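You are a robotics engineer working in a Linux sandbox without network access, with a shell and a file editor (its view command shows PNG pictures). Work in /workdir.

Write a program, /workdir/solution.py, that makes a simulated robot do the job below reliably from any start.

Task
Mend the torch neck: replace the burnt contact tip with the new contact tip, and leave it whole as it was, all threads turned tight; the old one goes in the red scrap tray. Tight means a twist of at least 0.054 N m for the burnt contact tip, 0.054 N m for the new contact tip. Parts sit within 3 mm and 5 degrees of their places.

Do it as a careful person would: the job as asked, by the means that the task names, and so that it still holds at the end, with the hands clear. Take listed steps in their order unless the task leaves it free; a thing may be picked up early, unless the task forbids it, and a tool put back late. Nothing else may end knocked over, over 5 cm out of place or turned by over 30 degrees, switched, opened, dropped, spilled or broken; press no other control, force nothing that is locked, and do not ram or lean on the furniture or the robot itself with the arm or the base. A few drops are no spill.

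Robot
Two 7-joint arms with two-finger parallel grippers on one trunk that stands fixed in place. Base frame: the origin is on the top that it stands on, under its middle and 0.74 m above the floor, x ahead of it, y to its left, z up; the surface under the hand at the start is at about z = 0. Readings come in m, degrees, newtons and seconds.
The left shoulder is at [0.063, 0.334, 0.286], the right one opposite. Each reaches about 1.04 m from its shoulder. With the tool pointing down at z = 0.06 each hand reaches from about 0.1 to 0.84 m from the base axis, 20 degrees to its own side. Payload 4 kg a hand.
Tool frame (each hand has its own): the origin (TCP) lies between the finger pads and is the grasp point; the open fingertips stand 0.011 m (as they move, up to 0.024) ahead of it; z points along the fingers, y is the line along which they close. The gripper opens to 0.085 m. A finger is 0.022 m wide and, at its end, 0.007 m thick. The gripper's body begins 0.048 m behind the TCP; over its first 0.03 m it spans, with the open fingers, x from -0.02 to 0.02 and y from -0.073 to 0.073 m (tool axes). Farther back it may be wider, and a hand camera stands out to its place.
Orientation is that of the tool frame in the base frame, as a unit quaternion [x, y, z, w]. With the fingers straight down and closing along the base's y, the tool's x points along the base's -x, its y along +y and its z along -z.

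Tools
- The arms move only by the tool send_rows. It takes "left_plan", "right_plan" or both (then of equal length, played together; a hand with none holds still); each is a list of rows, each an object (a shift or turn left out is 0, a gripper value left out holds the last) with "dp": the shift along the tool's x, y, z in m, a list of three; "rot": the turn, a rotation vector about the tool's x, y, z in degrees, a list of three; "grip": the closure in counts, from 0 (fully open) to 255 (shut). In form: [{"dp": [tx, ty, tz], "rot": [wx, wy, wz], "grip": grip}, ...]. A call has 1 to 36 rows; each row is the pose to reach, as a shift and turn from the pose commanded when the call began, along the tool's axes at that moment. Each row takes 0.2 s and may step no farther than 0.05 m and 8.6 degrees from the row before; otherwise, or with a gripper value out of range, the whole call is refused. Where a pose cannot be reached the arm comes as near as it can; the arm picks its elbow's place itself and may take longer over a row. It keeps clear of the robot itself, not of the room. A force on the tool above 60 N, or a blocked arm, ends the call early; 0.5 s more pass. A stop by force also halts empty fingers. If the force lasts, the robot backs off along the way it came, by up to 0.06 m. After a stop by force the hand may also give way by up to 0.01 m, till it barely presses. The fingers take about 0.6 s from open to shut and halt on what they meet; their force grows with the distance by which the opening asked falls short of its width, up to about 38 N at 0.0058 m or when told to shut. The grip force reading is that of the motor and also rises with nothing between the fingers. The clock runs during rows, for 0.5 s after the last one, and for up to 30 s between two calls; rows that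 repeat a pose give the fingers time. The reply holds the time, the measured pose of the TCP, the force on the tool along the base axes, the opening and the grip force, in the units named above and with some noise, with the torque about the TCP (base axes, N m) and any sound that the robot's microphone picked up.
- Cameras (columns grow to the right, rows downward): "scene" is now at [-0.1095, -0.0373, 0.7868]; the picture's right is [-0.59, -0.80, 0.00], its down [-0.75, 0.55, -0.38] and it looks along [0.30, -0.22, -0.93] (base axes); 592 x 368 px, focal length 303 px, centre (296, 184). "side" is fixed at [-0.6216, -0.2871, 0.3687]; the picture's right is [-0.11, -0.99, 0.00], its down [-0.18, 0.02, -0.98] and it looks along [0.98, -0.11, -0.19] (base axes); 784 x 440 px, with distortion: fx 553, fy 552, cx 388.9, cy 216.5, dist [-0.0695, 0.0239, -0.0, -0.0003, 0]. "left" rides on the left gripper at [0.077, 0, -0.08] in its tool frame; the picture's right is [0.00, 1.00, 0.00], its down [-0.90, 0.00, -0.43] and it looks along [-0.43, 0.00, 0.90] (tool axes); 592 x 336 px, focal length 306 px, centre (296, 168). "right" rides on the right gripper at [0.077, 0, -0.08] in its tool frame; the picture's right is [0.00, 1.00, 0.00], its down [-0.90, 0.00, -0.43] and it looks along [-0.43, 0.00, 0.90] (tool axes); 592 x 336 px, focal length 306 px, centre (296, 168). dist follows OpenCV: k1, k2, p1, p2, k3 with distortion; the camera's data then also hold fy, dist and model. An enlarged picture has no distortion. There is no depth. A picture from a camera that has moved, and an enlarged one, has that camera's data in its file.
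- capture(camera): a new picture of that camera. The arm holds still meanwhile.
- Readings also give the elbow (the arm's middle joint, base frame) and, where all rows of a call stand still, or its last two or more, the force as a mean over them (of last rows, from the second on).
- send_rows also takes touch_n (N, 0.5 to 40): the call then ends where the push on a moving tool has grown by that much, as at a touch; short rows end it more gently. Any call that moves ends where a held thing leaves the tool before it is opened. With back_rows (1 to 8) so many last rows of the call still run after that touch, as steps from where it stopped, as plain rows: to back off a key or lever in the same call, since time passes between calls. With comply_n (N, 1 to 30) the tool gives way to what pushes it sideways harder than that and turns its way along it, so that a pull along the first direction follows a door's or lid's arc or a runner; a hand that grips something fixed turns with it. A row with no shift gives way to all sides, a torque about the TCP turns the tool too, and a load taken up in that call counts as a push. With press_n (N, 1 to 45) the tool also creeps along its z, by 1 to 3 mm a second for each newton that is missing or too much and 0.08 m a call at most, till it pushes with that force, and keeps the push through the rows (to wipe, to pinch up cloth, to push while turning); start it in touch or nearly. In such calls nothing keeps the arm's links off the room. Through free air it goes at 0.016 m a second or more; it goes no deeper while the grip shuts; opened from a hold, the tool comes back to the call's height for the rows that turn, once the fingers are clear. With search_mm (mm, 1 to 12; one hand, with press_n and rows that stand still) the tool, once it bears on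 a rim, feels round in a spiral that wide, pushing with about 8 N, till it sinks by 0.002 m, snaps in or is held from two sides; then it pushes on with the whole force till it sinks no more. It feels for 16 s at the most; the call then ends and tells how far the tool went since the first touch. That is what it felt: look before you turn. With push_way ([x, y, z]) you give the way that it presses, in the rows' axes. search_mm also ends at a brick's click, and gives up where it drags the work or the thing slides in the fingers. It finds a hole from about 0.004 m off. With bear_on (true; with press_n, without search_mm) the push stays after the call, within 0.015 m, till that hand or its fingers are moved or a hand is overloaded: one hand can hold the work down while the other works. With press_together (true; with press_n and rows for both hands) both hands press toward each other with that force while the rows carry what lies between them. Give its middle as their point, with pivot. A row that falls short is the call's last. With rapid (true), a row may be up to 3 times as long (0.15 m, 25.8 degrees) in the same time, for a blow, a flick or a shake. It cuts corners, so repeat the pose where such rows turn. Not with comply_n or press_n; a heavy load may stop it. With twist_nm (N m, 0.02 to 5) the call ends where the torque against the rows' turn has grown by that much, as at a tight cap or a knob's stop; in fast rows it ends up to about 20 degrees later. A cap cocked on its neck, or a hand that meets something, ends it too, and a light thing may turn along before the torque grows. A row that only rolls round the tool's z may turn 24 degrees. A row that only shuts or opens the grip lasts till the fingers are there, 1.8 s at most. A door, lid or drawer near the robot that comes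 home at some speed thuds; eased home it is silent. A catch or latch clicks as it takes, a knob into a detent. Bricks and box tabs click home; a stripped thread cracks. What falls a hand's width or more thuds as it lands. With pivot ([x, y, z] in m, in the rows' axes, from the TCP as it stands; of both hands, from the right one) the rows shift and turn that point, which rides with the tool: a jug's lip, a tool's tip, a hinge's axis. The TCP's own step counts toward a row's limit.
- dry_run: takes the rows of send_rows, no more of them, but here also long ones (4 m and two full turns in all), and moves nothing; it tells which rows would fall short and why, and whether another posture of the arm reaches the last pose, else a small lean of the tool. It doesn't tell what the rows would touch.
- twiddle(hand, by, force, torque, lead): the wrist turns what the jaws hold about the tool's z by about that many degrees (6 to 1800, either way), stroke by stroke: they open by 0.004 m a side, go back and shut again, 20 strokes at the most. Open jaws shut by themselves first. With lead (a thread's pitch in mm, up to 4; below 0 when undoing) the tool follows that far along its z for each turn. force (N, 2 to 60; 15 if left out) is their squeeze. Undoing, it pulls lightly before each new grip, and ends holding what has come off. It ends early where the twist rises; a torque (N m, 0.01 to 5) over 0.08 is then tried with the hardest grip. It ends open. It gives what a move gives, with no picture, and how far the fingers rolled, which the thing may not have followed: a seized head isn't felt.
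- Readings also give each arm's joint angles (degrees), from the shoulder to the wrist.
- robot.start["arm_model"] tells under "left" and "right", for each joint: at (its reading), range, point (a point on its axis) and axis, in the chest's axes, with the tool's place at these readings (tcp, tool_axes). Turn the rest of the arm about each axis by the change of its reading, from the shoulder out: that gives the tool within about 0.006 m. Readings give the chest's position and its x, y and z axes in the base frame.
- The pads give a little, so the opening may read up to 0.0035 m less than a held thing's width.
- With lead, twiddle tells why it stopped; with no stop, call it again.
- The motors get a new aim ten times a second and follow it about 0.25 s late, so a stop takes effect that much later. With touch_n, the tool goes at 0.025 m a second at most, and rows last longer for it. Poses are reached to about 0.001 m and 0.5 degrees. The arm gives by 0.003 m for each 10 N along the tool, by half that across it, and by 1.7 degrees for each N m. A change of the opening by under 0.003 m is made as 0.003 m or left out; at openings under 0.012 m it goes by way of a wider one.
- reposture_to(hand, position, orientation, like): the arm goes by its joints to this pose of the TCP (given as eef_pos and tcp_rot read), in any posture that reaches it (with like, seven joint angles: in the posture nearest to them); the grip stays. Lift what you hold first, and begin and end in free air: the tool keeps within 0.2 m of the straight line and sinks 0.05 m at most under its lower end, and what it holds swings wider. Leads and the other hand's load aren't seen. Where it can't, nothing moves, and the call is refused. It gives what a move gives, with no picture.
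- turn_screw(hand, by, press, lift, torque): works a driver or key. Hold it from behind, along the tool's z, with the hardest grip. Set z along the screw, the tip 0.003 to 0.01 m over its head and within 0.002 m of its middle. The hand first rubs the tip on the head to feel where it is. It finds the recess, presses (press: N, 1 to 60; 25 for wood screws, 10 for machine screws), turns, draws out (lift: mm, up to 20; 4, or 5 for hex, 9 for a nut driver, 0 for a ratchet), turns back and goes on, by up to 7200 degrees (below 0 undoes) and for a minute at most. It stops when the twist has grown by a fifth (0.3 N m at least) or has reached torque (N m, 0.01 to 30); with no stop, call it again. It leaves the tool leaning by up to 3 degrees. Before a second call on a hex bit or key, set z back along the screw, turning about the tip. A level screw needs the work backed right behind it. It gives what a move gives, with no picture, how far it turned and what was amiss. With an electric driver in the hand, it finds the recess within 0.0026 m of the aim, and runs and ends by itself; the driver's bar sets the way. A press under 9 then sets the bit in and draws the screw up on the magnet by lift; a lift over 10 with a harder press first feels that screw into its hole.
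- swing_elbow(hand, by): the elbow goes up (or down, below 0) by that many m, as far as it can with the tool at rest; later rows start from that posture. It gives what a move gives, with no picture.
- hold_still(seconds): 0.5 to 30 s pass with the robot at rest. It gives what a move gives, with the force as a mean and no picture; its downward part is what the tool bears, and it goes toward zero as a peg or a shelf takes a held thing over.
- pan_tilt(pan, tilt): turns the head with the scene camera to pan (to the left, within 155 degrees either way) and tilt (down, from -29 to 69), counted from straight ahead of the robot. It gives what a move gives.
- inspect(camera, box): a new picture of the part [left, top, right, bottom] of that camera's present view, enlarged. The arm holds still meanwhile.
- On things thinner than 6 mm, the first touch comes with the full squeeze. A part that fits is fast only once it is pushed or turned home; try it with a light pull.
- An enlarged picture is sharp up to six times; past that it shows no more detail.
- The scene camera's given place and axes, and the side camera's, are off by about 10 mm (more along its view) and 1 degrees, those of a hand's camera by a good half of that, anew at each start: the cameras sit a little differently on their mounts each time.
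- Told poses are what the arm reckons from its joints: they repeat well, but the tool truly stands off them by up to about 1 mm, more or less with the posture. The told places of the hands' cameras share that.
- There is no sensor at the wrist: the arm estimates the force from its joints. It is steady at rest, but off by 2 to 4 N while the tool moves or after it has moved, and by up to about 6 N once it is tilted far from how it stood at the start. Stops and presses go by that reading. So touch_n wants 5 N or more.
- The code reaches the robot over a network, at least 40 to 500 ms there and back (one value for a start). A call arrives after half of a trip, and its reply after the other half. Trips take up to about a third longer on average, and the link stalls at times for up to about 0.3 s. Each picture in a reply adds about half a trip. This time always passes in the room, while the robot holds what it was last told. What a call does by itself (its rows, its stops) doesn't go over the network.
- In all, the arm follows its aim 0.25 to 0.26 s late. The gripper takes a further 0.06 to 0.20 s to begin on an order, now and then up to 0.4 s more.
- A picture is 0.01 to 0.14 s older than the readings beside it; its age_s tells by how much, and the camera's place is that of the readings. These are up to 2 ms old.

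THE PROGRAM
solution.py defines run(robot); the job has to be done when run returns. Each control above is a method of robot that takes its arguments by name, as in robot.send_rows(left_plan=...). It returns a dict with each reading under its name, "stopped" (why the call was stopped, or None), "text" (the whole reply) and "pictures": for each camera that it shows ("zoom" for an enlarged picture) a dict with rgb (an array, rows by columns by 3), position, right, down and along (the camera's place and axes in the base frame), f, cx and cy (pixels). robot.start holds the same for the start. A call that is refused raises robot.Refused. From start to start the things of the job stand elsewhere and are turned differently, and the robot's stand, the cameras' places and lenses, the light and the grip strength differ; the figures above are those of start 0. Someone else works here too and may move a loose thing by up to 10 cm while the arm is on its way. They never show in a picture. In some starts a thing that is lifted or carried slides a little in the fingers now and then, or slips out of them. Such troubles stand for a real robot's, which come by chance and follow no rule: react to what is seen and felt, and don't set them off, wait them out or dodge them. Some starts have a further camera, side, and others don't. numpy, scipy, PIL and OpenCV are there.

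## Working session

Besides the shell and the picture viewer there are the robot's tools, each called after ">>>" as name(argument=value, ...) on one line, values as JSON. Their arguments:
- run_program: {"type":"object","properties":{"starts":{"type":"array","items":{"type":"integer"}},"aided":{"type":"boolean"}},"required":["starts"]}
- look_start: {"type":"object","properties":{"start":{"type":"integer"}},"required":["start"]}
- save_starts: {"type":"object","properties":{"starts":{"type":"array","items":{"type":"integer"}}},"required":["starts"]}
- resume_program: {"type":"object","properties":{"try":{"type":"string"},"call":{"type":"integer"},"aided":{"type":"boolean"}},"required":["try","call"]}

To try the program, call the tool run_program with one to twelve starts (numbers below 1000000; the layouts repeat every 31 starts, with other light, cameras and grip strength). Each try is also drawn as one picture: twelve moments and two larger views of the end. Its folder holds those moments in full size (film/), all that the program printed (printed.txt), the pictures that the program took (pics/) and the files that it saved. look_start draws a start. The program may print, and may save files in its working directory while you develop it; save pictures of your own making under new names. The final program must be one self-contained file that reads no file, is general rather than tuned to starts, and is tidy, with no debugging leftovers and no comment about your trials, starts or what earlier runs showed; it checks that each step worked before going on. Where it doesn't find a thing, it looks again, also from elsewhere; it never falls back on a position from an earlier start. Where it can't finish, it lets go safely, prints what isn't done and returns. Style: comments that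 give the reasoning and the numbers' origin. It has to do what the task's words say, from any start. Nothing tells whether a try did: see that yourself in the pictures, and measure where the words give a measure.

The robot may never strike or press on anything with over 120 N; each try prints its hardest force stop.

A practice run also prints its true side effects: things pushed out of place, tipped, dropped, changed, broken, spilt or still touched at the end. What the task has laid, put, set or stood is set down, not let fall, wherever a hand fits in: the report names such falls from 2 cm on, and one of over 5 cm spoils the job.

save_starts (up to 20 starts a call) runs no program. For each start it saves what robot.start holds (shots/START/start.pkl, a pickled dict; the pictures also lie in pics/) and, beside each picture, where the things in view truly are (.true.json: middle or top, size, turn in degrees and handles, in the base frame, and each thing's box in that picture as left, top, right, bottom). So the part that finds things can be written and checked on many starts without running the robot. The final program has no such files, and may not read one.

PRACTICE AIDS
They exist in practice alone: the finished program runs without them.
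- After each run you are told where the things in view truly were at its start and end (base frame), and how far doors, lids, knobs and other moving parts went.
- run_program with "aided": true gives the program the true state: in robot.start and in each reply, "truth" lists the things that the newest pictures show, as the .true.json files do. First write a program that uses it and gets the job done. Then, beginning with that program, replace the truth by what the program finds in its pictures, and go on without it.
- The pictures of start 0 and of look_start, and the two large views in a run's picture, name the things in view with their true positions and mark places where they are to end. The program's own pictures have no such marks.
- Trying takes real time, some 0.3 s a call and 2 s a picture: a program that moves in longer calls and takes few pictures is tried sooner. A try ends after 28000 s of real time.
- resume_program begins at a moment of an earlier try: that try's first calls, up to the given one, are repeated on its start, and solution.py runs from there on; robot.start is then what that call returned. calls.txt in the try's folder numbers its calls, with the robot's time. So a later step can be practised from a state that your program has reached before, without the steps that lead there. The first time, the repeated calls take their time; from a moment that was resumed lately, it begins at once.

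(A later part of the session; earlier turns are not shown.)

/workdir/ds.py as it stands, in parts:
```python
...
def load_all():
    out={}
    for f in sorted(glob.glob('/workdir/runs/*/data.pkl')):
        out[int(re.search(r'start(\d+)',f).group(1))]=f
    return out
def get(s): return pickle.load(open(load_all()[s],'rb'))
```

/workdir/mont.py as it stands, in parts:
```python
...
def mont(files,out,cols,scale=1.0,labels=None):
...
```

```bash
cd /workdir && ls && cat lib0.py && cat src/a_geom.py
```

```text
crop.py
ds.py
exp.py
last.py
lib0.py
mont.py
pics
runs
shots
solution.py
src
start0
t.py
tab.py
v
vis.py
import numpy as np, cv2
from scipy.spatial.transform import Rotation as Rot
np.set_printoptions(precision=4,suppress=True,linewidth=200)
Z=np.array([0,0,1.])
def unit(v):
    v=np.asarray(v,float); return v/np.linalg.norm(v)
def rv(axis,deg): return Rot.from_rotvec(unit(axis)*np.radians(deg)).as_matrix()
def down(yaw):
    c,s=np.cos(np.radians(yaw)),np.sin(np.radians(yaw))
    x=np.array([c,s,0]); z=-Z
    return np.column_stack([x,np.cross(z,x),z])
CAMP=np.array([0.077,0,-0.08]); _a=np.radians(25.5)
CAMR=np.column_stack([[0,1,0],[-np.cos(_a),0,-np.sin(_a)],[-np.sin(_a),0,np.cos(_a)]])
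def cam_pose(eye,at,up):
    a=unit(np.asarray(at,float)-eye); r=unit(np.cross(a,up)); d=np.cross(a,r)
    R=np.column_stack([r,d,a])@CAMR.T
    return np.asarray(eye)-R@CAMP,R
class Arm:
    def __init__(s,robot,name):
        s.robot,s.name=robot,name; s.read(robot.start); s.p,s.R=s.mp,s.mR
    def read(s,r):
        n=s.name; s.r=r
        s.mp=np.array(r[n+'_eef_pos']); s.mR=Rot.from_quat(r[n+'_tcp_rot']).as_matrix()
        s.q=np.array(r[n+'_joint angles']); s.F=np.array(r[n+'_ft_force']); s.M=np.array(r[n+'_moment']); s.w=r[n+'_gripper_width']; s.gf=r[n+'_grasp_force']
        return r
    def log(s,t=''):
        extra=[l for l in s.r['text'].split('\n') if not l.startswith(('left_','right_','chest','head','time_s','left joints allow','right joints allow'))]
        print(t,'t',s.r['time_s'],'p',s.mp,'z',s.mR[:,2].round(3),'yaw',round(np.degrees(np.arctan2(s.mR[1,0],s.mR[0,0])),1),'F',s.F,'M',s.M,'w',s.w,'gf',s.gf,'q',s.q.round().astype(int),*extra)
    def sync(s): s.p,s.R=s.mp,s.mR
    def rows(s,p,R,step=0.03,turn=7):
        dp=s.R.T@(np.asarray(p)-s.p); w=Rot.from_matrix(s.R.T@R).as_rotvec(degrees=True)
        n=int(max(1,np.ceil(np.linalg.norm(dp)/step),np.ceil(np.linalg.norm(w)/turn)))
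        return [{'dp':list(dp*k/n),'rot':list(w*k/n)} for k in range(1,n+1)]
    def move(s,p,R=None,step=0.03,turn=7,grip=None,**kw):
        R=s.R if R is None else R
        while True:
            rows=s.rows(p,R,step,turn); part=rows[:36]
            if grip is not None: part[0]['grip']=grip
            r=s.read(s.robot.send_rows(**{s.name+'_plan':part},**kw))
            s.p,s.R=s.p+s.R@part[-1]['dp'],s.R@Rot.from_rotvec(part[-1]['rot'],degrees=True).as_matrix()
            if r['stopped'] or np.linalg.norm(s.p-s.mp)>0.004 or 'press_n' in kw: s.sync(); return r
            if len(rows)<=36: return r
    def grip(s,g,n=1):
        return s.read(s.robot.send_rows(**{s.name+'_plan':[{'grip':g}]*n}))
    def jump(s,p,R,like=None):
        kw={} if like is None else {'like':list(like)}
        r=s.read(s.robot.reposture_to(hand=s.name,position=list(map(float,p)),orientation=list(Rot.from_matrix(R).as_quat()),**kw))
        s.p,s.R=np.array(p,float),R
        if np.linalg.norm(s.p-s.mp)>0.004: s.sync()
        return r
    def still(s,t=0.5): return s.read(s.robot.hold_still(seconds=t))
    def shot(s): return s.robot.capture(camera=s.name)
    def zoom(s,box): return s.robot.inspect(camera=s.name,box=[int(b) for b in box])
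def counts(w): return int(np.clip(round(255*(1-w/0.085)),0,255))
def skew(a): return np.array([[0,-a[2],a[1]],[a[2],0,-a[0]],[-a[1],a[0],0.]])
class Kin:
    def __init__(s,start,name):
        m=start['arm_model'][name]; c=np.array(start['chest position']); A=np.array(start['chest axes']).T
        s.at=np.radians(m['at']); s.ax=np.array([unit(A@a) for a in m['axis']]); s.pt=np.array(m['point'])@A.T+c
        s.tcp=A@m['tcp']+c; s.R=Rot.from_matrix(A@np.array(m['tool_axes']).T).as_matrix(); s.lim=np.radians(m['range'])
        s.K=np.array([skew(a) for a in s.ax]); s.K2=s.K@s.K
    def fk(s,q):
        q=np.atleast_2d(q)-s.at; n=len(q)
        R=np.broadcast_to(np.eye(3),(n,3,3)); t=np.zeros((n,3)); P=np.empty((n,7,3)); A=np.empty((n,7,3))
        for i in range(7):
            P[:,i]=R@s.pt[i]+t; A[:,i]=R@s.ax[i]
            R=R@(np.eye(3)+np.sin(q[:,i])[:,None,None]*s.K[i]+(1-np.cos(q[:,i]))[:,None,None]*s.K2[i])
            t=P[:,i]-R@s.pt[i]
        return R@s.tcp+t,R@s.R,P,A
    def ik(s,p,R,q,it=40,margin=3):
        q=np.array(np.atleast_2d(q),float); m=np.radians(margin)
        for k in range(it):
            tp,tR,P,A=s.fk(q)
            e=np.hstack([p-tp,0.3*Rot.from_matrix(R@tR.transpose(0,2,1)).as_rotvec()])
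            err=np.linalg.norm(e,axis=1)
            J=np.concatenate([np.cross(A,tp[:,None]-P),0.3*A],axis=2).transpose(0,2,1)
            dq=(J.transpose(0,2,1)@np.linalg.solve(J@J.transpose(0,2,1)+1e-4*np.eye(6),e[...,None]))[...,0]
            dq*=np.minimum(1,0.4/(np.abs(dq).max(axis=1,keepdims=True)+1e-9))
            q=q+dq
            q[:,::2]=(q[:,::2]+np.pi)%(2*np.pi)-np.pi
            q=np.clip(q,s.lim[:,0]+m,s.lim[:,1]-m)
        return q,err
    def solve(s,p,R,n=60):
        rng=np.random.default_rng(0); q,err=s.ik(np.array(p),R,rng.uniform(s.lim[:,0],s.lim[:,1],(n,7))*0.8)
        q=q[err<1e-3]
        if not len(q): return q,q
        el=s.fk(q)[2][:,3]; o=np.argsort(-el[:,2]); return np.degrees(q[o]),el[o]
def truth(r,name):
    for t in r.get('truth',[]):
        if t['name']==name: return t
def ptruth(r,names=('new contact tip','burnt contact tip')):
    for t in r.get('truth',[]):
        if t['name'] in names: print('    ',t['name'],t.get('centre'),t['yaw'],t.get('tilt'))
def sidezoom(robot,P,half=0.05,cam='side'):
    c=robot.capture(camera=cam)['pictures'][cam]
    d=np.asarray(P)-c['position']; z=d@c['along']; u=c['cx']+c['f']*(d@c['right'])/z; v=c['cy']+c['f']*(d@c['down'])/z; h=c['f']*half/z
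    return robot.inspect(camera=cam,box=[int(u-h),int(v-h),int(u+h),int(v+h)])
import numpy as np
import cv2
from scipy.spatial.transform import Rotation

UP = np.array([0.0, 0.0, 1.0])


# ---------------------------------------------------------------- geometry

def unit(v):
    v = np.asarray(v, float)
    return v / np.linalg.norm(v)


def turn(axis, degrees):
    return Rotation.from_rotvec(unit(axis) * np.radians(degrees)).as_matrix()


def level(degrees):
    """The level unit vector with this bearing."""
    return np.array([np.cos(np.radians(degrees)), np.sin(np.radians(degrees)), 0.0])


def bearing(v):
    return np.degrees(np.arctan2(v[1], v[0]))


def angle_between(a, b):
    return np.degrees(np.arccos(np.clip(unit(a) @ unit(b), -1, 1)))


def frame(z, x):
    """Axes with this z, and with x as near to the given one as can be."""
    z = unit(z)
    x = unit(x - (x @ z) * z)
    return np.column_stack([x, np.cross(z, x), z])


def pointing_down(yaw):
    """Tool axes with the fingers straight down and the hand camera at this bearing."""
    return frame(-UP, level(yaw))


def any_frame(z):
    return frame(z, np.eye(3)[np.argmin(np.abs(z))])


def box(x0, x1, y0, y1, z0, z1):
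    return np.array([[x, y, z] for x in (x0, x1) for y in (y0, y1) for z in (z0, z1)], float)


def ring(radius, height, x=0.0, y=0.0, n=32):
    t = np.arange(n) * 2 * np.pi / n
    return np.column_stack([x + radius * np.cos(t), y + radius * np.sin(t), np.full(n, height)])


def lathe(sections):
    """Convex pieces of a turned part, from rows of (height, radius, height, radius)."""
    return [np.vstack([ring(r0, h0), ring(r1, h1)]) for h0, r0, h1, r1 in sections]


def place(points, pose):
    """Points of a thing that stands on the bench at pose = (x, y, yaw)."""
    return points @ turn(UP, pose[2]).T + [pose[0], pose[1], 0.0]
```

```bash
cd /workdir && cat t.py && cat ds.py vis.py mont.py last.py tab.py
```

```text
exec(open('src/a_geom.py').read())
from ds import *
import sys
np.set_printoptions(precision=2,suppress=True,linewidth=200)
class V:
    def __init__(s,e,mode):
        c=e['cam']; s.rgb=c['rgb']; s.f=c['f']; s.c=np.array([c['cx'],c['cy']]); s.C=c['position']; s.R=Rotation.from_matrix(np.column_stack([c['right'],c['down'],c['along']])).as_matrix(); s.e=e
        if mode:
            from lib0 import CAMR
            Rt=s.R@CAMR.T; s.C=e['p']+Rt@[0.077,0,-0.0805]
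        s.lum=cv2.GaussianBlur(s.rgb.astype(np.float32).mean(2),(0,0),0.8)
    def proj(s,P,k):
        d=((P-s.C)@s.R-k[:3])@Rotation.from_rotvec(k[3:6]).as_matrix()
        return s.c+s.f*(1+k[6])*d[:,:2]/d[:,2:]
def samp(img,uv):
    uv=(uv-0.5).astype(np.float32); return cv2.remap(img,uv[...,0],uv[...,1],cv2.INTER_LINEAR,borderMode=cv2.BORDER_CONSTANT,borderValue=np.nan)
def outline(uv,step=4):
    h=cv2.convexHull(uv.astype(np.float32),returnPoints=False)[:,0]; a=uv[h]; b=np.roll(a,-1,0); L=np.linalg.norm(b-a,axis=1); cum=np.r_[0,np.cumsum(L)]
    n=int(np.clip(cum[-1]/step,12,80)); t=(np.arange(n)+.5)*cum[-1]/n; i=np.searchsorted(cum,t)-1; w=(t-cum[i])/L[i]
    W=np.zeros((n,len(uv))); W[np.arange(n),h[i]]=1-w; W[np.arange(n),np.roll(h,-1)[i]]+=w
    nr=((b-a)/L[:,None])[i][:,::-1]*[1,-1]; nr*=np.sign(((W@uv-uv.mean(0))*nr).sum(1))[:,None]
    return W,nr
def inside(pts,uv,m=0):
    a=cv2.convexHull(uv.astype(np.float32))[:,0].astype(float); b=np.roll(a,-1,0); n=(b-a)[:,::-1]*[1,-1]; n/=np.linalg.norm(n,axis=1)[:,None]+1e-12; n*=np.sign(((a-a.mean(0))*n).sum(1))[:,None]
    return (pts@n.T-(a*n).sum(1)).max(1)<m
D0=np.array([0.06,0.04,0.010,0.049,0.029,0.0135,0.0055,0.142,0.0097,0.0112])
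def model(d):
    ps=[(box(-d[0],d[0],-d[1],d[1],0,d[2]),-1)]
    ps+=[(ring(d[6],d[5],a*d[3],b*d[4],16),1) for a in(-1,1) for b in(-1,1)]
    ps+=[(np.vstack([ring(d[8],d[7]),ring(d[9],d[7]-0.006)]),-1)]
    return ps
OCC=[box(-.029,.029,-.023,.023,.01,.05),np.vstack([ring(.016,.05),ring(.016,.12),ring(.012,.142)])]
def fit(views,x0,sig,free):
    x=x0.copy()
    for reach in (0.012,0.008,0.004,0.002,0.001,0.001):
        obs=[]
        for v in views:
            pcs=model(x[10:]); occ=[v.proj(place(o,x[7:10]),x) for o in OCC]
            for j,(P,pol) in enumerate(pcs):
                if reach>0.005 and j in(1,2,3,4): continue
                Pw=place(P,x[7:10]); uv=v.proj(Pw,x); W,n=outline(uv); p=W@uv; ok=np.ones(len(p),bool)
                if j<5:
                    for o in occ: ok&=~inside(p,o,3)
                px=v.f/np.linalg.norm(Pw.mean(0)-v.C); r=max(2,reach*px); t=np.linspace(-r,r,int(4*r)+1)
                g=pol*(samp(v.lum,p[:,None]+(t[None,:,None]-.5)*n[:,None])-samp(v.lum,p[:,None]+(t[None,:,None]+.5)*n[:,None]))
                ok&=~np.isnan(g).any(1); g=np.nan_to_num(g); k=g.argmax(1); ok&=(k>0)&(k<len(t)-1)&(g.max(1)>4); k=np.clip(k,1,len(t)-2); ar=np.arange(len(p))
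                y0,y1,y2=g[ar,k-1],g[ar,k],g[ar,k+1]; off=t[k]+(t[1]-t[0])*0.5*(y0-y2)/np.minimum(y0-2*y1+y2,-1e-6)
                if ok.any(): obs.append((v,j,W[ok],n[ok],((p*n).sum(1)+off)[ok],px))
        def res(x):
            pcs=[place(P,x[7:10]) for P,_ in model(x[10:])]
            return np.concatenate([(((W@v.proj(pcs[j],x))*n).sum(1)-tg)/px for v,j,W,n,tg,px in obs])
        r=res(x); J=np.column_stack([(res(x+np.eye(len(x))[i]*sig[i]*1e-2)-r)*100 for i in free]); dx=np.zeros(len(free)); s=reach/4
        for it in range(6):
            w=1/(1+((r+J@dx)/s)**2)/s**2/4
            dx=np.linalg.solve(J.T@(J*w[:,None])+np.eye(len(free)),-J.T@(w*r)-((x-x0)/sig)[free])
        x[free]+=dx*sig[free]
    r=res(x); return x,np.median(np.abs(r))
if __name__=='__main__':
  for mode in (0,1):
    out=[]
    for s in list(load_all())[:12]:
        d=get(s); T=d['truth']['torch nozzle']; views=[V(d['log'][i],mode) for i in (3,5,7,9)]
        x0=np.r_[np.zeros(7),T['centre'][:2],T['yaw'],D0]; sig=np.r_[[.005]*3,[.01]*3,.02,.005,.005,2,[.002]*10]
        free=[0,1,2,3,4,5,6,7,8,9,10,11,13,14,15,16,18,19]
        x,m=fit(views,x0,sig,free); out.append(np.r_[x[:3]*1e3,np.degrees(x[3:6]),x[6]*100,(x[7:9]-x0[7:9])*1e3,x[9]-x0[9],x[10:]*1e3,m*1e3]); print(s,out[-1])
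    print('med',np.median(out,0)); print('std',np.std(out,0))
import pickle,glob,re
def load_all():
    out={}
    for f in sorted(glob.glob('/workdir/runs/*/data.pkl')):
        out[int(re.search(r'start(\d+)',f).group(1))]=f
    return out
def get(s): return pickle.load(open(load_all()[s],'rb'))
import json,numpy as np,cv2
from mont import mont
def load(f):
    c=json.load(open(f[:-4]+'.json')); c={k:np.array(v) if isinstance(v,list) else v for k,v in c.items()}
    c['rgb']=cv2.imread(f)[...,::-1].copy(); return c
def proj(c,P):
    d=np.asarray(P,float)-c['position']; z=d@c['along']
    return np.stack([c['cx']+c['f']*(d@c['right'])/z,c['cy']+c['f']*(d@c['down'])/z],-1)
def ortho(c,o,ex,ey,xr,yr,res,step=0.01,gain=1.0):
    xs=np.arange(xr[0],xr[1],res); ys=np.arange(yr[0],yr[1],res)
    P=np.array(o)+xs[None,:,None]*np.array(ex)+ys[:,None,None]*np.array(ey)
    uv=(proj(c,P)-0.5).astype(np.float32); im=cv2.remap(c['rgb'],uv[...,0],uv[...,1],cv2.INTER_CUBIC)
    im=(255*(im/255.)**(1/gain)).astype(np.uint8)
    if step:
        ov=im.copy()
        for x in np.arange(np.ceil(xr[0]/step),xr[1]/step)*step:
            u=int(round((x-xr[0])/res)); cv2.line(ov,(u,0),(u,len(ys)),(0,255,0),1); cv2.putText(im,str(int(round(x*1000))),(u+1,len(ys)-3),0,0.3,(255,0,0))
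        for y in np.arange(np.ceil(yr[0]/step),yr[1]/step)*step:
            v=int(round((y-yr[0])/res)); cv2.line(ov,(0,v),(len(xs),v),(0,255,0),1); cv2.putText(im,str(int(round(y*1000))),(1,v-1),0,0.3,(255,0,0))
        m=(ov!=im).any(-1)&(ov==(0,255,0)).all(-1); im[m]=(0.7*im[m]+0.3*np.array([0,255,0])).astype(np.uint8)
    return im
import sys
from PIL import Image, ImageDraw
def mont(files,out,cols,scale=1.0,labels=None):
    ims=[Image.open(f).convert('RGB') if isinstance(f,str) else Image.fromarray(f) for f in files]
    w=int(max(i.width for i in ims)*scale); h=int(max(i.height for i in ims)*scale)
    rows=(len(ims)+cols-1)//cols
    M=Image.new('RGB',(w*cols,h*rows))
    for k,i in enumerate(ims):
        i=i.resize((int(i.width*scale),int(i.height*scale)),Image.LANCZOS)
        ImageDraw.Draw(i).text((3,3),labels[k] if labels else str(k),fill=(255,0,255))
        M.paste(i,((k%cols)*w,(k//cols)*h))
    M.save(out)
if __name__=='__main__':
    mont(sys.argv[4:],sys.argv[1],int(sys.argv[2]),float(sys.argv[3]),[f[-28:] for f in sys.argv[4:]])
import sys,glob
from vis import *
# usage: last.py rundir cols scale [pattern] [from] [to]
D=sys.argv[1]; pat=sys.argv[4] if len(sys.argv)>4 else '*'
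fs=[f for f in sorted(glob.glob(f'{D}/pics/*{pat}*.png'.replace('***','*'))) if '/000_' not in f]
a=int(sys.argv[5]) if len(sys.argv)>5 else 0; b=int(sys.argv[6]) if len(sys.argv)>6 else None
fs=fs[a:b]; print(len(fs))
mont([load(f)['rgb'] for f in fs],'v/a.png',int(sys.argv[2]),float(sys.argv[3]),[f.split('/')[-1] for f in fs])
import json,pickle,glob,os
for s in range(31):
    if not os.path.exists(f'shots/{s}/start.pkl'): continue
    d=pickle.load(open(f'shots/{s}/start.pkl','rb'))
    th={}
    for f in glob.glob(f'shots/{s}/pics/*.true.json'):
        for t in json.load(open(f))['things']: th[t['name']]=t
    print(s,list(d['pictures']),'pt',d['head pan, tilt'],'L',d['left_eef_pos'],'R',d['right_eef_pos'], 'chest', d['chest position'], 'cam', d['pictures']['scene']['position'])
    for n,t in th.items(): print('    ',n,t.get('centre',t.get('top')),t['size'],t['yaw'],t.get('tilt'))
```

```bash
cd /workdir && python3 tab.py | head -40; cat exp.py; ls runs; python3 mont.py v/a.png 2 1.2 start0/pics/000_scene.png start0/pics/000_right.png start0/pics/000_left.png start0/pics/000_side.png
```

```text
0 ['scene', 'right', 'left', 'side'] pt [-36.4, 67.9] L [0.5427, -0.0229, 0.3393] R [0.4026, -0.4373, 0.4223] chest [0.0001, -0.0, 0.286] cam [-0.1095 -0.0373  0.7868]
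     new contact tip [0.113, -0.144, 0.008] [0.019, 0.019, 0.042] -159.0 98
     torch nozzle [0.025, -0.18, 0.103] [0.03, 0.03, 0.078] -45.0 0
     scrap [0.205, -0.433, 0.004] [0.114, 0.084] -39.0 None
     leaflet [0.355, -0.051, 0.133] [0.42, 0.193, 0.265] -28.0 0
1 ['scene', 'right', 'left', 'side'] pt [-0.9, 71.2] L [0.4571, -0.0484, 0.4057] R [0.3923, -0.4898, 0.3698] chest [0.0, 0.0, 0.2859] cam [-0.1025 -0.0009  0.7833]
     new contact tip [0.017, -0.12, 0.008] [0.019, 0.019, 0.042] -90.0 98
     torch nozzle [0.11, -0.155, 0.103] [0.03, 0.03, 0.078] 90.0 0
     scrap [0.018, 0.151, 0.004] [0.114, 0.084] 108.0 None
2 ['scene', 'right', 'left', 'side'] pt [-58.8, 63.9] L [0.4576, -0.0439, 0.4013] R [0.3905, -0.4596, 0.4122] chest [0.0, 0.0001, 0.2857] cam [-0.1244 -0.0589  0.7914]
     new contact tip [0.075, -0.241, 0.008] [0.019, 0.019, 0.042] -145.0 98
     torch nozzle [0.025, -0.18, 0.103] [0.03, 0.03, 0.078] -45.0 0
     scrap [0.311, -0.32, 0.004] [0.114, 0.084] -45.0 None
     leaflet [0.32, 0.0, 0.133] [0.42, 0.193, 0.265] -29.0 0
     red scrap tray [0.311, -0.32, 0.013] [0.12, 0.09, 0.026] -45.0 0
3 ['scene', 'right', 'left', 'side'] pt [-68.5, 64.0] L [0.5403, -0.0602, 0.3165] R [0.4362, -0.5618, 0.3562] chest [0.0, -0.0002, 0.2857] cam [-0.1349 -0.0638  0.7913]
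     new contact tip [0.049, -0.158, 0.018] [0.019, 0.019, 0.042] 143.0 98
     torch nozzle [0.025, -0.18, 0.103] [0.03, 0.03, 0.078] -45.0 0
     scrap [0.264, -0.339, 0.004] [0.114, 0.084] -43.0 None
     leaflet [0.351, -0.175, 0.133] [0.42, 0.193, 0.265] -42.0 0
     red scrap tray [0.264, -0.339, 0.013] [0.12, 0.09, 0.026] -43.0 0
4 ['scene', 'right', 'left', 'side'] pt [10.4, 66.6] L [0.4595, 0.0116, 0.4152] R [0.4021, -0.5168, 0.3159] chest [0.0001, 0.0001, 0.2857] cam [-0.0963  0.0117  0.7883]
     new contact tip [0.189, -0.073, 0.008] [0.019, 0.019, 0.042] -179.0 98
     torch nozzle [0.11, -0.155, 0.103] [0.03, 0.03, 0.078] 90.0 0
     scrap [0.047, 0.183, 0.004] [0.114, 0.084] 89.0 None
5 ['scene', 'right', 'left', 'side'] pt [-56.2, 60.6] L [0.541, -0.0503, 0.2952] R [0.3929, -0.5151, 0.3769] chest [0.0001, -0.0001, 0.2858] cam [-0.1191 -0.0609  0.7954]
     new contact tip [0.037, -0.08, 0.008] [0.019, 0.019, 0.042] 124.0 98
     torch nozzle [0.025, -0.18, 0.103] [0.03, 0.03, 0.078] -45.0 0
     scrap [0.255, -0.395, 0.004] [0.114, 0.084] -31.0 None
     leaflet [0.419, -0.125, 0.133] [0.42, 0.193, 0.265] -27.0 0
     red scrap tray [0.255, -0.395, 0.013] [0.12, 0.09, 0.026] -31.0 0
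6 ['scene', 'right', 'left', 'side'] pt [21.8, 68.8] L [0.5383, -0.0697, 0.2956] R [0.4255, -0.4761, 0.3218] chest [0.0, 0.0, 0.2857] cam [-0.103   0.0228  0.7859]
     new contact tip [0.204, -0.048, 0.008] [0.019, 0.019, 0.042] -88.0 98
     torch nozzle [0.11, -0.155, 0.103] [0.03, 0.03, 0.078] 90.0 0
     scrap [0.062, 0.141, 0.004] [0.114, 0.084] 96.0 None
7 ['scene', 'right', 'left', 'side'] pt [-22.4, 68.8] L [0.458, -0.04, 0.4121] R [0.3865, -0.4939, 0.3644] chest [-0.0001, 0.0, 0.2858] cam [-0.1032 -0.0234  0.7859]
     new contact tip [0.18, -0.37, 0.008] [0.019, 0.019, 0.042] -117.0 98
     torch nozzle [0.025, -0.18, 0.103] [0.03, 0.03, 0.078] -45.0 0
     burnt contact tip [0.025, -0.18, 0.119] [0.019, 0.019, 0.042] -45.0 0
     scrap [0.317, -0.41, 0.004] [0.114, 0.084] -28.0 None
import pickle,re
def run(robot):
    L,Rr=Arm(robot,'left'),Arm(robot,'right'); KR=Kin(robot.start,'right'); log=[]
    th={t['name']:t for t in robot.start['truth']}; T=np.array(th['torch nozzle']['centre'])*[1,1,0]
    def keep(tag,r):
        c=list(r['pictures'].values())[0]; th.update({t['name']:t for t in r.get('truth',[])})
        log.append(dict(tag=tag,cam=c,p=L.mp,R=L.mR,w=L.w,q=L.q)); return c
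    def zoomat(tag,cam,c,P,k):
        d=np.asarray(P)-c['position']; z=d@c['along']; u=c['cx']+c['f']*(d@c['right'])/z; v=c['cy']+c['f']*(d@c['down'])/z
        H,W=c['rgb'].shape[:2]; w,h=W/k/2,H/k/2; u=np.clip(u,w,W-w); v=np.clip(v,h,H-h)
        return keep(tag,robot.inspect(camera=cam,box=[int(u-w),int(v-h),int(u+w),int(v+h)]))
    q=np.array([-90,-5,0,95,0,90,Rr.q[6]]); p,R,_,_=KR.fk(np.radians(q)); Rr.jump(p[0],R[0],q)
    robot.pan_tilt(pan=float(np.degrees(np.arctan2(T[1],T[0]+0.15))),tilt=68)
    c=keep('scene',robot.capture(camera='scene'))
    mid=(T+np.array(th['scrap']['top']))/2
    zoomat('scene2','scene',c,mid,c['rgb'].shape[1]/c['f']*0.85/0.9)
    L.move([0.25,-0.12,0.34],down(270),step=0.05,turn=8.5)
    for yaw,z in ((300,0.31),(375,0.31),(450,0.31),(420,0.2)):
        L.move(T+[0.02,0,z],down(yaw),step=0.04,turn=8.5); L.still(); c=keep('full',L.shot()); zoomat('clamp','left',c,T+[0,0,0.06],2.5 if z>0.25 else 1.8)
    keep('open',L.zoom([70,190,522,336]))
    L.grip(counts(0.03)); keep('half',L.zoom([170,192,422,336]))
    L.move(L.p+[0,0,0.11]); L.grip(0)
    P=np.array(th['new contact tip']['centre']); 
    for yaw,k in ((400,0.3),(320,0.5)):
        p=P+k*(np.array([0.2,-0.12,0])-P); p[2]=0.3
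        L.move(p,down(yaw),step=0.04,turn=8.5); L.still(); c=keep('full',L.shot()); zoomat('tip','left',c,P,5)
    pickle.dump(dict(log=log,truth=th),open('data.pkl','wb'))
002_start1
004_start0
005_start1
006_start10
007_start10
008_start10
009_start10
010_start10
011_start10
012_start10
013_start4
014_start34
014_start35
014_start38
014_start43
014_start45
014_start47
015_start31
015_start32
015_start33
015_start36
015_start37
015_start39
015_start40
015_start41
015_start42
015_start44
015_start46
015_start48
016_start49
016_start50
016_start51
016_start52
016_start53
016_start54
016_start55
016_start56
016_start58
016_start59
016_start60
016_start61
```

View /workdir/v/a.png

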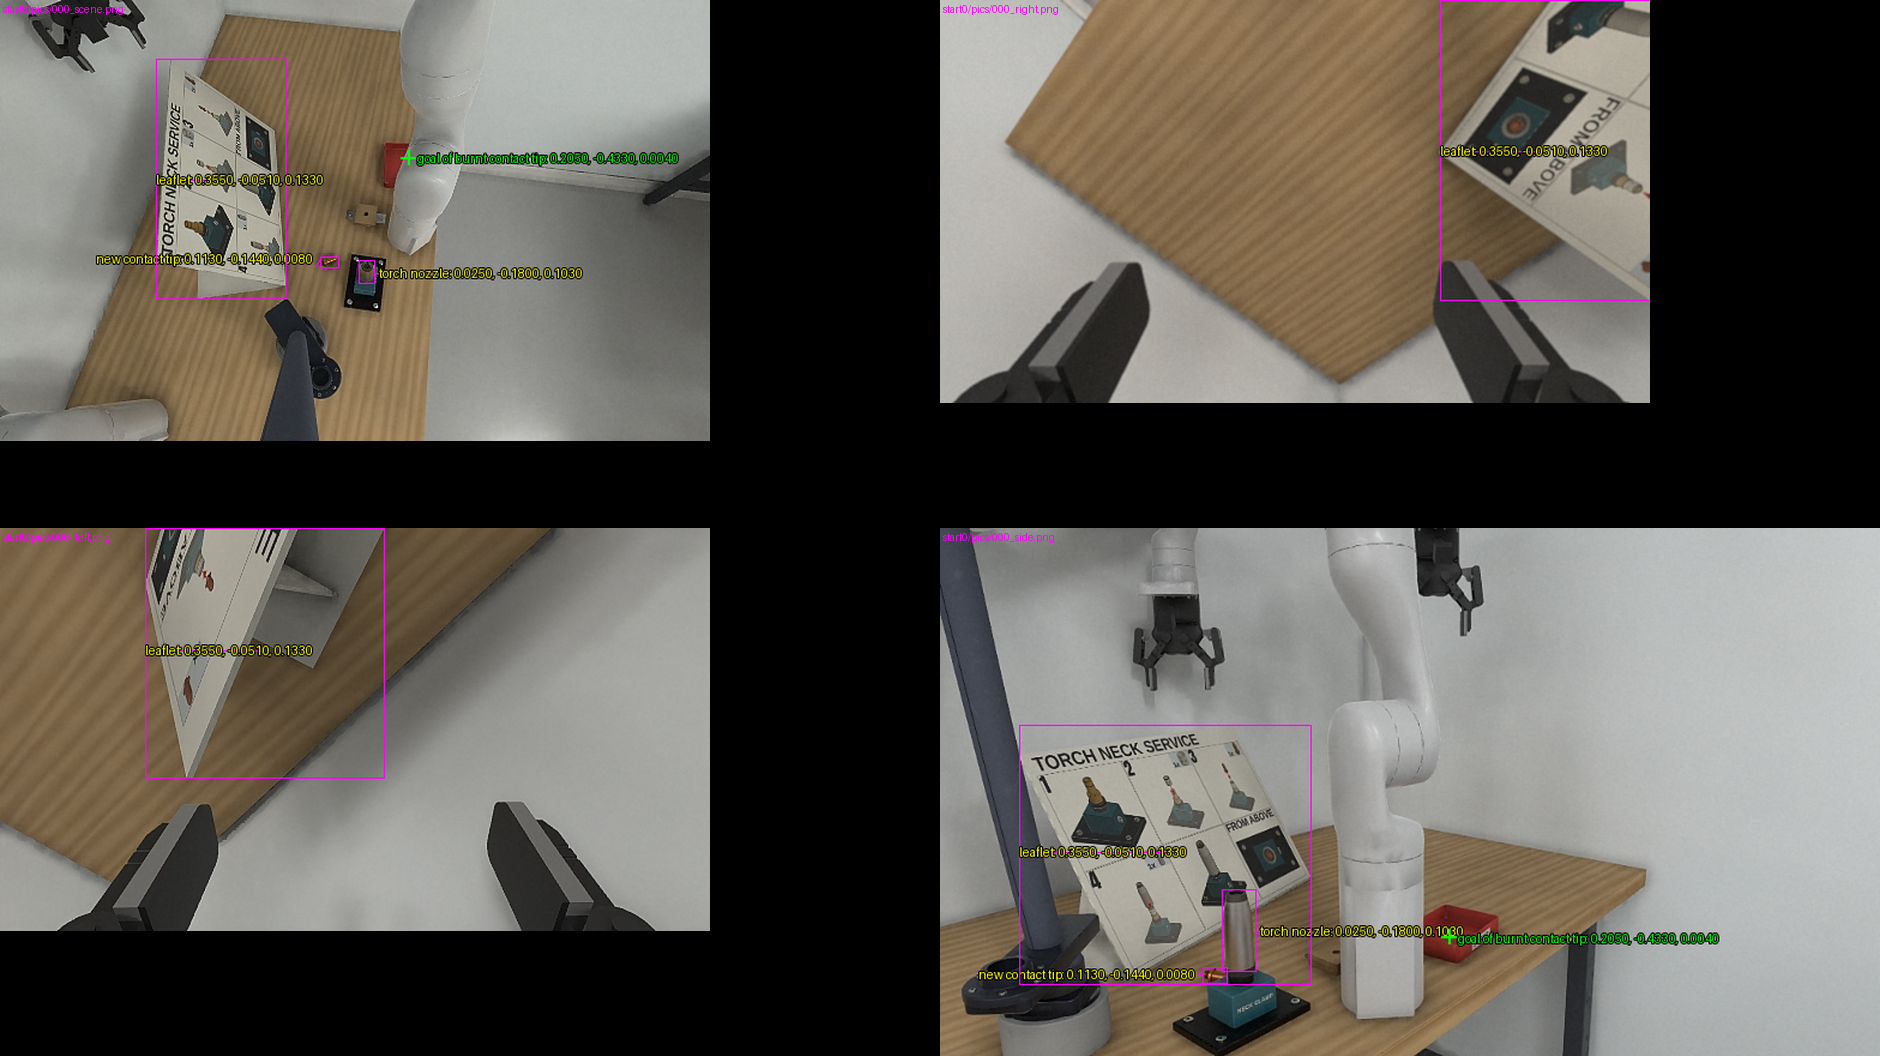

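```bash
cd /workdir && cat > t2.py <<'E'
from ds import *
from mont import mont
import numpy as np
S=sorted(load_all())
for s in S:
    th=get(s)['truth']
    f=lambda n,k='centre': (np.round(th[n].get(k,th[n].get('top'))[:3],3).tolist(),th[n]['yaw']) if n in th else None
    print(s,s%31,'T',f('torch nozzle'),'tip',f('new contact tip'),'tray',f('scrap'),'leaf',f('leaflet'),[n for n in th if n not in('torch nozzle','new contact tip','scrap','leaflet','red scrap tray','burnt contact tip')])
mont([get(s)['log'][1]['cam']['rgb'] for s in S[:16]],'v/a.png',4,0.55,[str(s) for s in S[:16]])
print(get(31)['log'][1]['cam']['rgb'].shape, get(31)['log'][3]['cam']['rgb'].shape, get(31)['log'][0]['cam'].keys())
E
python3 t2.py
```

```text
31 0 T ([0.025, -0.18, 0.103], -45.0) tip ([0.113, -0.144, 0.008], -159.0) tray ([0.205, -0.433, 0.004], -39.0) leaf ([0.355, -0.051, 0.133], -28.0) ['star knob']
32 1 T ([0.11, -0.155, 0.103], 90.0) tip ([0.017, -0.12, 0.008], -90.0) tray ([0.018, 0.151, 0.004], 108.0) leaf ([-0.194, -0.117, 0.133], 100.0) ['star knob', 'clamp bar']
33 2 T ([0.025, -0.18, 0.103], -45.0) tip ([0.075, -0.241, 0.008], -145.0) tray ([0.311, -0.32, 0.004], -45.0) leaf ([0.32, 0.0, 0.133], -29.0) []
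34 3 T ([0.025, -0.18, 0.103], -45.0) tip ([0.049, -0.158, 0.018], 143.0) tray ([0.264, -0.339, 0.004], -43.0) leaf ([0.351, -0.175, 0.133], -42.0) []
35 4 T ([0.11, -0.155, 0.103], 90.0) tip ([0.189, -0.073, 0.008], -179.0) tray ([0.047, 0.183, 0.004], 89.0) leaf ([-0.176, -0.068, 0.133], 90.0) ['star knob', 'clamp bar']
36 5 T ([0.025, -0.18, 0.103], -45.0) tip ([0.037, -0.08, 0.008], 124.0) tray ([0.255, -0.395, 0.004], -31.0) leaf ([0.419, -0.125, 0.133], -27.0) []
37 6 T ([0.11, -0.155, 0.103], 90.0) tip ([0.204, -0.048, 0.008], -88.0) tray ([0.062, 0.141, 0.004], 96.0) leaf None ['star knob', 'clamp bar']
38 7 T ([0.025, -0.18, 0.103], -45.0) tip ([0.18, -0.37, 0.008], -117.0) tray ([0.317, -0.41, 0.004], -28.0) leaf ([0.346, -0.144, 0.133], -49.0) []
39 8 T ([0.025, -0.18, 0.103], -45.0) tip ([0.199, -0.363, 0.008], -122.0) tray ([0.264, -0.477, 0.004], -37.0) leaf ([0.337, -0.083, 0.133], -64.0) []
40 9 T ([0.025, -0.18, 0.103], -45.0) tip ([0.209, -0.349, 0.008], -127.0) tray ([0.277, -0.452, 0.004], -65.0) leaf ([0.296, -0.024, 0.133], -35.0) []
41 10 T ([0.16, -0.105, 0.103], 90.0) tip ([0.198, 0.055, 0.008], 43.0) tray ([0.158, 0.216, 0.004], 85.0) leaf ([-0.184, 0.137, 0.133], 96.0) ['clamp bar', 'star knob']
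42 11 T ([0.11, -0.155, 0.103], 90.0) tip ([0.179, -0.048, 0.008], -154.0) tray ([0.177, 0.196, 0.004], 81.0) leaf ([-0.185, -0.105, 0.133], 98.0) ['star knob', 'clamp bar']
43 12 T ([0.11, -0.155, 0.103], 90.0) tip ([0.122, -0.023, 0.009], 145.0) tray ([0.105, 0.153, 0.004], 111.0) leaf ([-0.224, 0.101, 0.133], 98.0) ['star knob', 'clamp bar']
44 13 T ([0.025, -0.18, 0.103], -45.0) tip ([0.02, -0.085, 0.008], 150.0) tray ([0.2, -0.368, 0.004], -55.0) leaf ([0.367, -0.168, 0.133], -60.0) ['star knob']
45 14 T ([0.025, -0.18, 0.103], -45.0) tip ([0.052, -0.108, 0.008], -165.0) tray ([0.181, -0.388, 0.004], -54.0) leaf ([0.278, -0.175, 0.133], -43.0) []
46 15 T ([0.025, -0.18, 0.103], -45.0) tip ([0.063, -0.107, 0.008], -127.0) tray ([0.241, -0.402, 0.004], -67.0) leaf ([0.287, -0.179, 0.133], -46.0) []
47 16 T ([0.025, -0.18, 0.103], -45.0) tip ([0.064, -0.204, 0.018], 17.0) tray ([0.172, -0.429, 0.004], -54.0) leaf ([0.35, -0.121, 0.133], -59.0) []
48 17 T ([0.025, -0.18, 0.103], -45.0) tip ([0.022, -0.088, 0.008], -34.0) tray ([0.267, -0.413, 0.004], -35.0) leaf ([0.298, -0.111, 0.133], -42.0) ['star knob']
49 18 T ([0.11, -0.155, 0.103], 90.0) tip ([0.084, 0.073, 0.008], -78.0) tray ([0.014, 0.203, 0.004], 80.0) leaf ([-0.218, 0.001, 0.133], 78.0) ['star knob', 'clamp bar']
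50 19 T ([0.025, -0.18, 0.103], -45.0) tip ([0.179, -0.357, 0.008], -125.0) tray ([0.291, -0.457, 0.004], -19.0) leaf ([0.361, -0.147, 0.133], -61.0) []
51 20 T ([0.025, -0.18, 0.103], -45.0) tip ([0.059, -0.223, 0.017], -58.0) tray ([0.227, -0.389, 0.004], -64.0) leaf ([0.386, -0.068, 0.133], -24.0) ['star knob']
52 21 T ([0.025, -0.18, 0.103], -45.0) tip ([0.099, -0.264, 0.008], -120.0) tray ([0.256, -0.426, 0.004], -35.0) leaf ([0.419, -0.147, 0.133], -64.0) []
53 22 T ([0.11, -0.205, 0.103], 90.0) tip ([0.087, -0.097, 0.008], -11.0) tray ([0.089, 0.133, 0.004], 56.0) leaf ([-0.225, 0.027, 0.133], 76.0) ['star knob', 'clamp bar']
54 23 T ([0.025, -0.18, 0.103], -45.0) tip ([0.031, -0.105, 0.011], 3.0) tray ([0.28, -0.445, 0.004], -24.0) leaf ([0.275, -0.028, 0.133], -48.0) []
55 24 T ([0.11, -0.055, 0.103], 90.0) tip ([0.097, -0.1, 0.018], -157.0) tray ([0.194, 0.092, 0.004], 85.0) leaf ([-0.218, 0.035, 0.133], 84.0) ['clamp bar', 'star knob']
56 25 T ([0.11, -0.155, 0.103], 90.0) tip ([0.139, -0.137, 0.018], -101.0) tray ([0.123, 0.146, 0.004], 103.0) leaf ([-0.213, 0.051, 0.133], 80.0) ['star knob', 'clamp bar']
58 27 T ([0.11, -0.105, 0.103], 90.0) tip ([0.099, 0.011, 0.008], -18.0) tray ([0.007, 0.174, 0.004], 90.0) leaf ([-0.179, 0.016, 0.133], 84.0) ['clamp bar', 'star knob']
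59 28 T ([0.11, -0.205, 0.103], 90.0) tip ([0.135, -0.036, 0.011], 17.0) tray ([0.129, 0.169, 0.004], 95.0) leaf ([-0.185, -0.111, 0.133], 87.0) ['star knob', 'clamp bar']
60 29 T ([0.025, -0.18, 0.103], -45.0) tip ([0.176, -0.364, 0.008], 50.0) tray ([0.277, -0.398, 0.004], -58.0) leaf ([0.307, -0.148, 0.133], -47.0) []
61 30 T ([0.11, -0.155, 0.103], 90.0) tip ([0.019, -0.177, 0.008], -55.0) tray ([0.135, 0.168, 0.004], 68.0) leaf ([-0.178, 0.003, 0.133], 86.0) ['star knob', 'clamp bar']
(368, 592, 3) (336, 592, 3) dict_keys(['position', 'right', 'down', 'along', 'f', 'cx', 'cy', 'age_s', 'rgb'])
```

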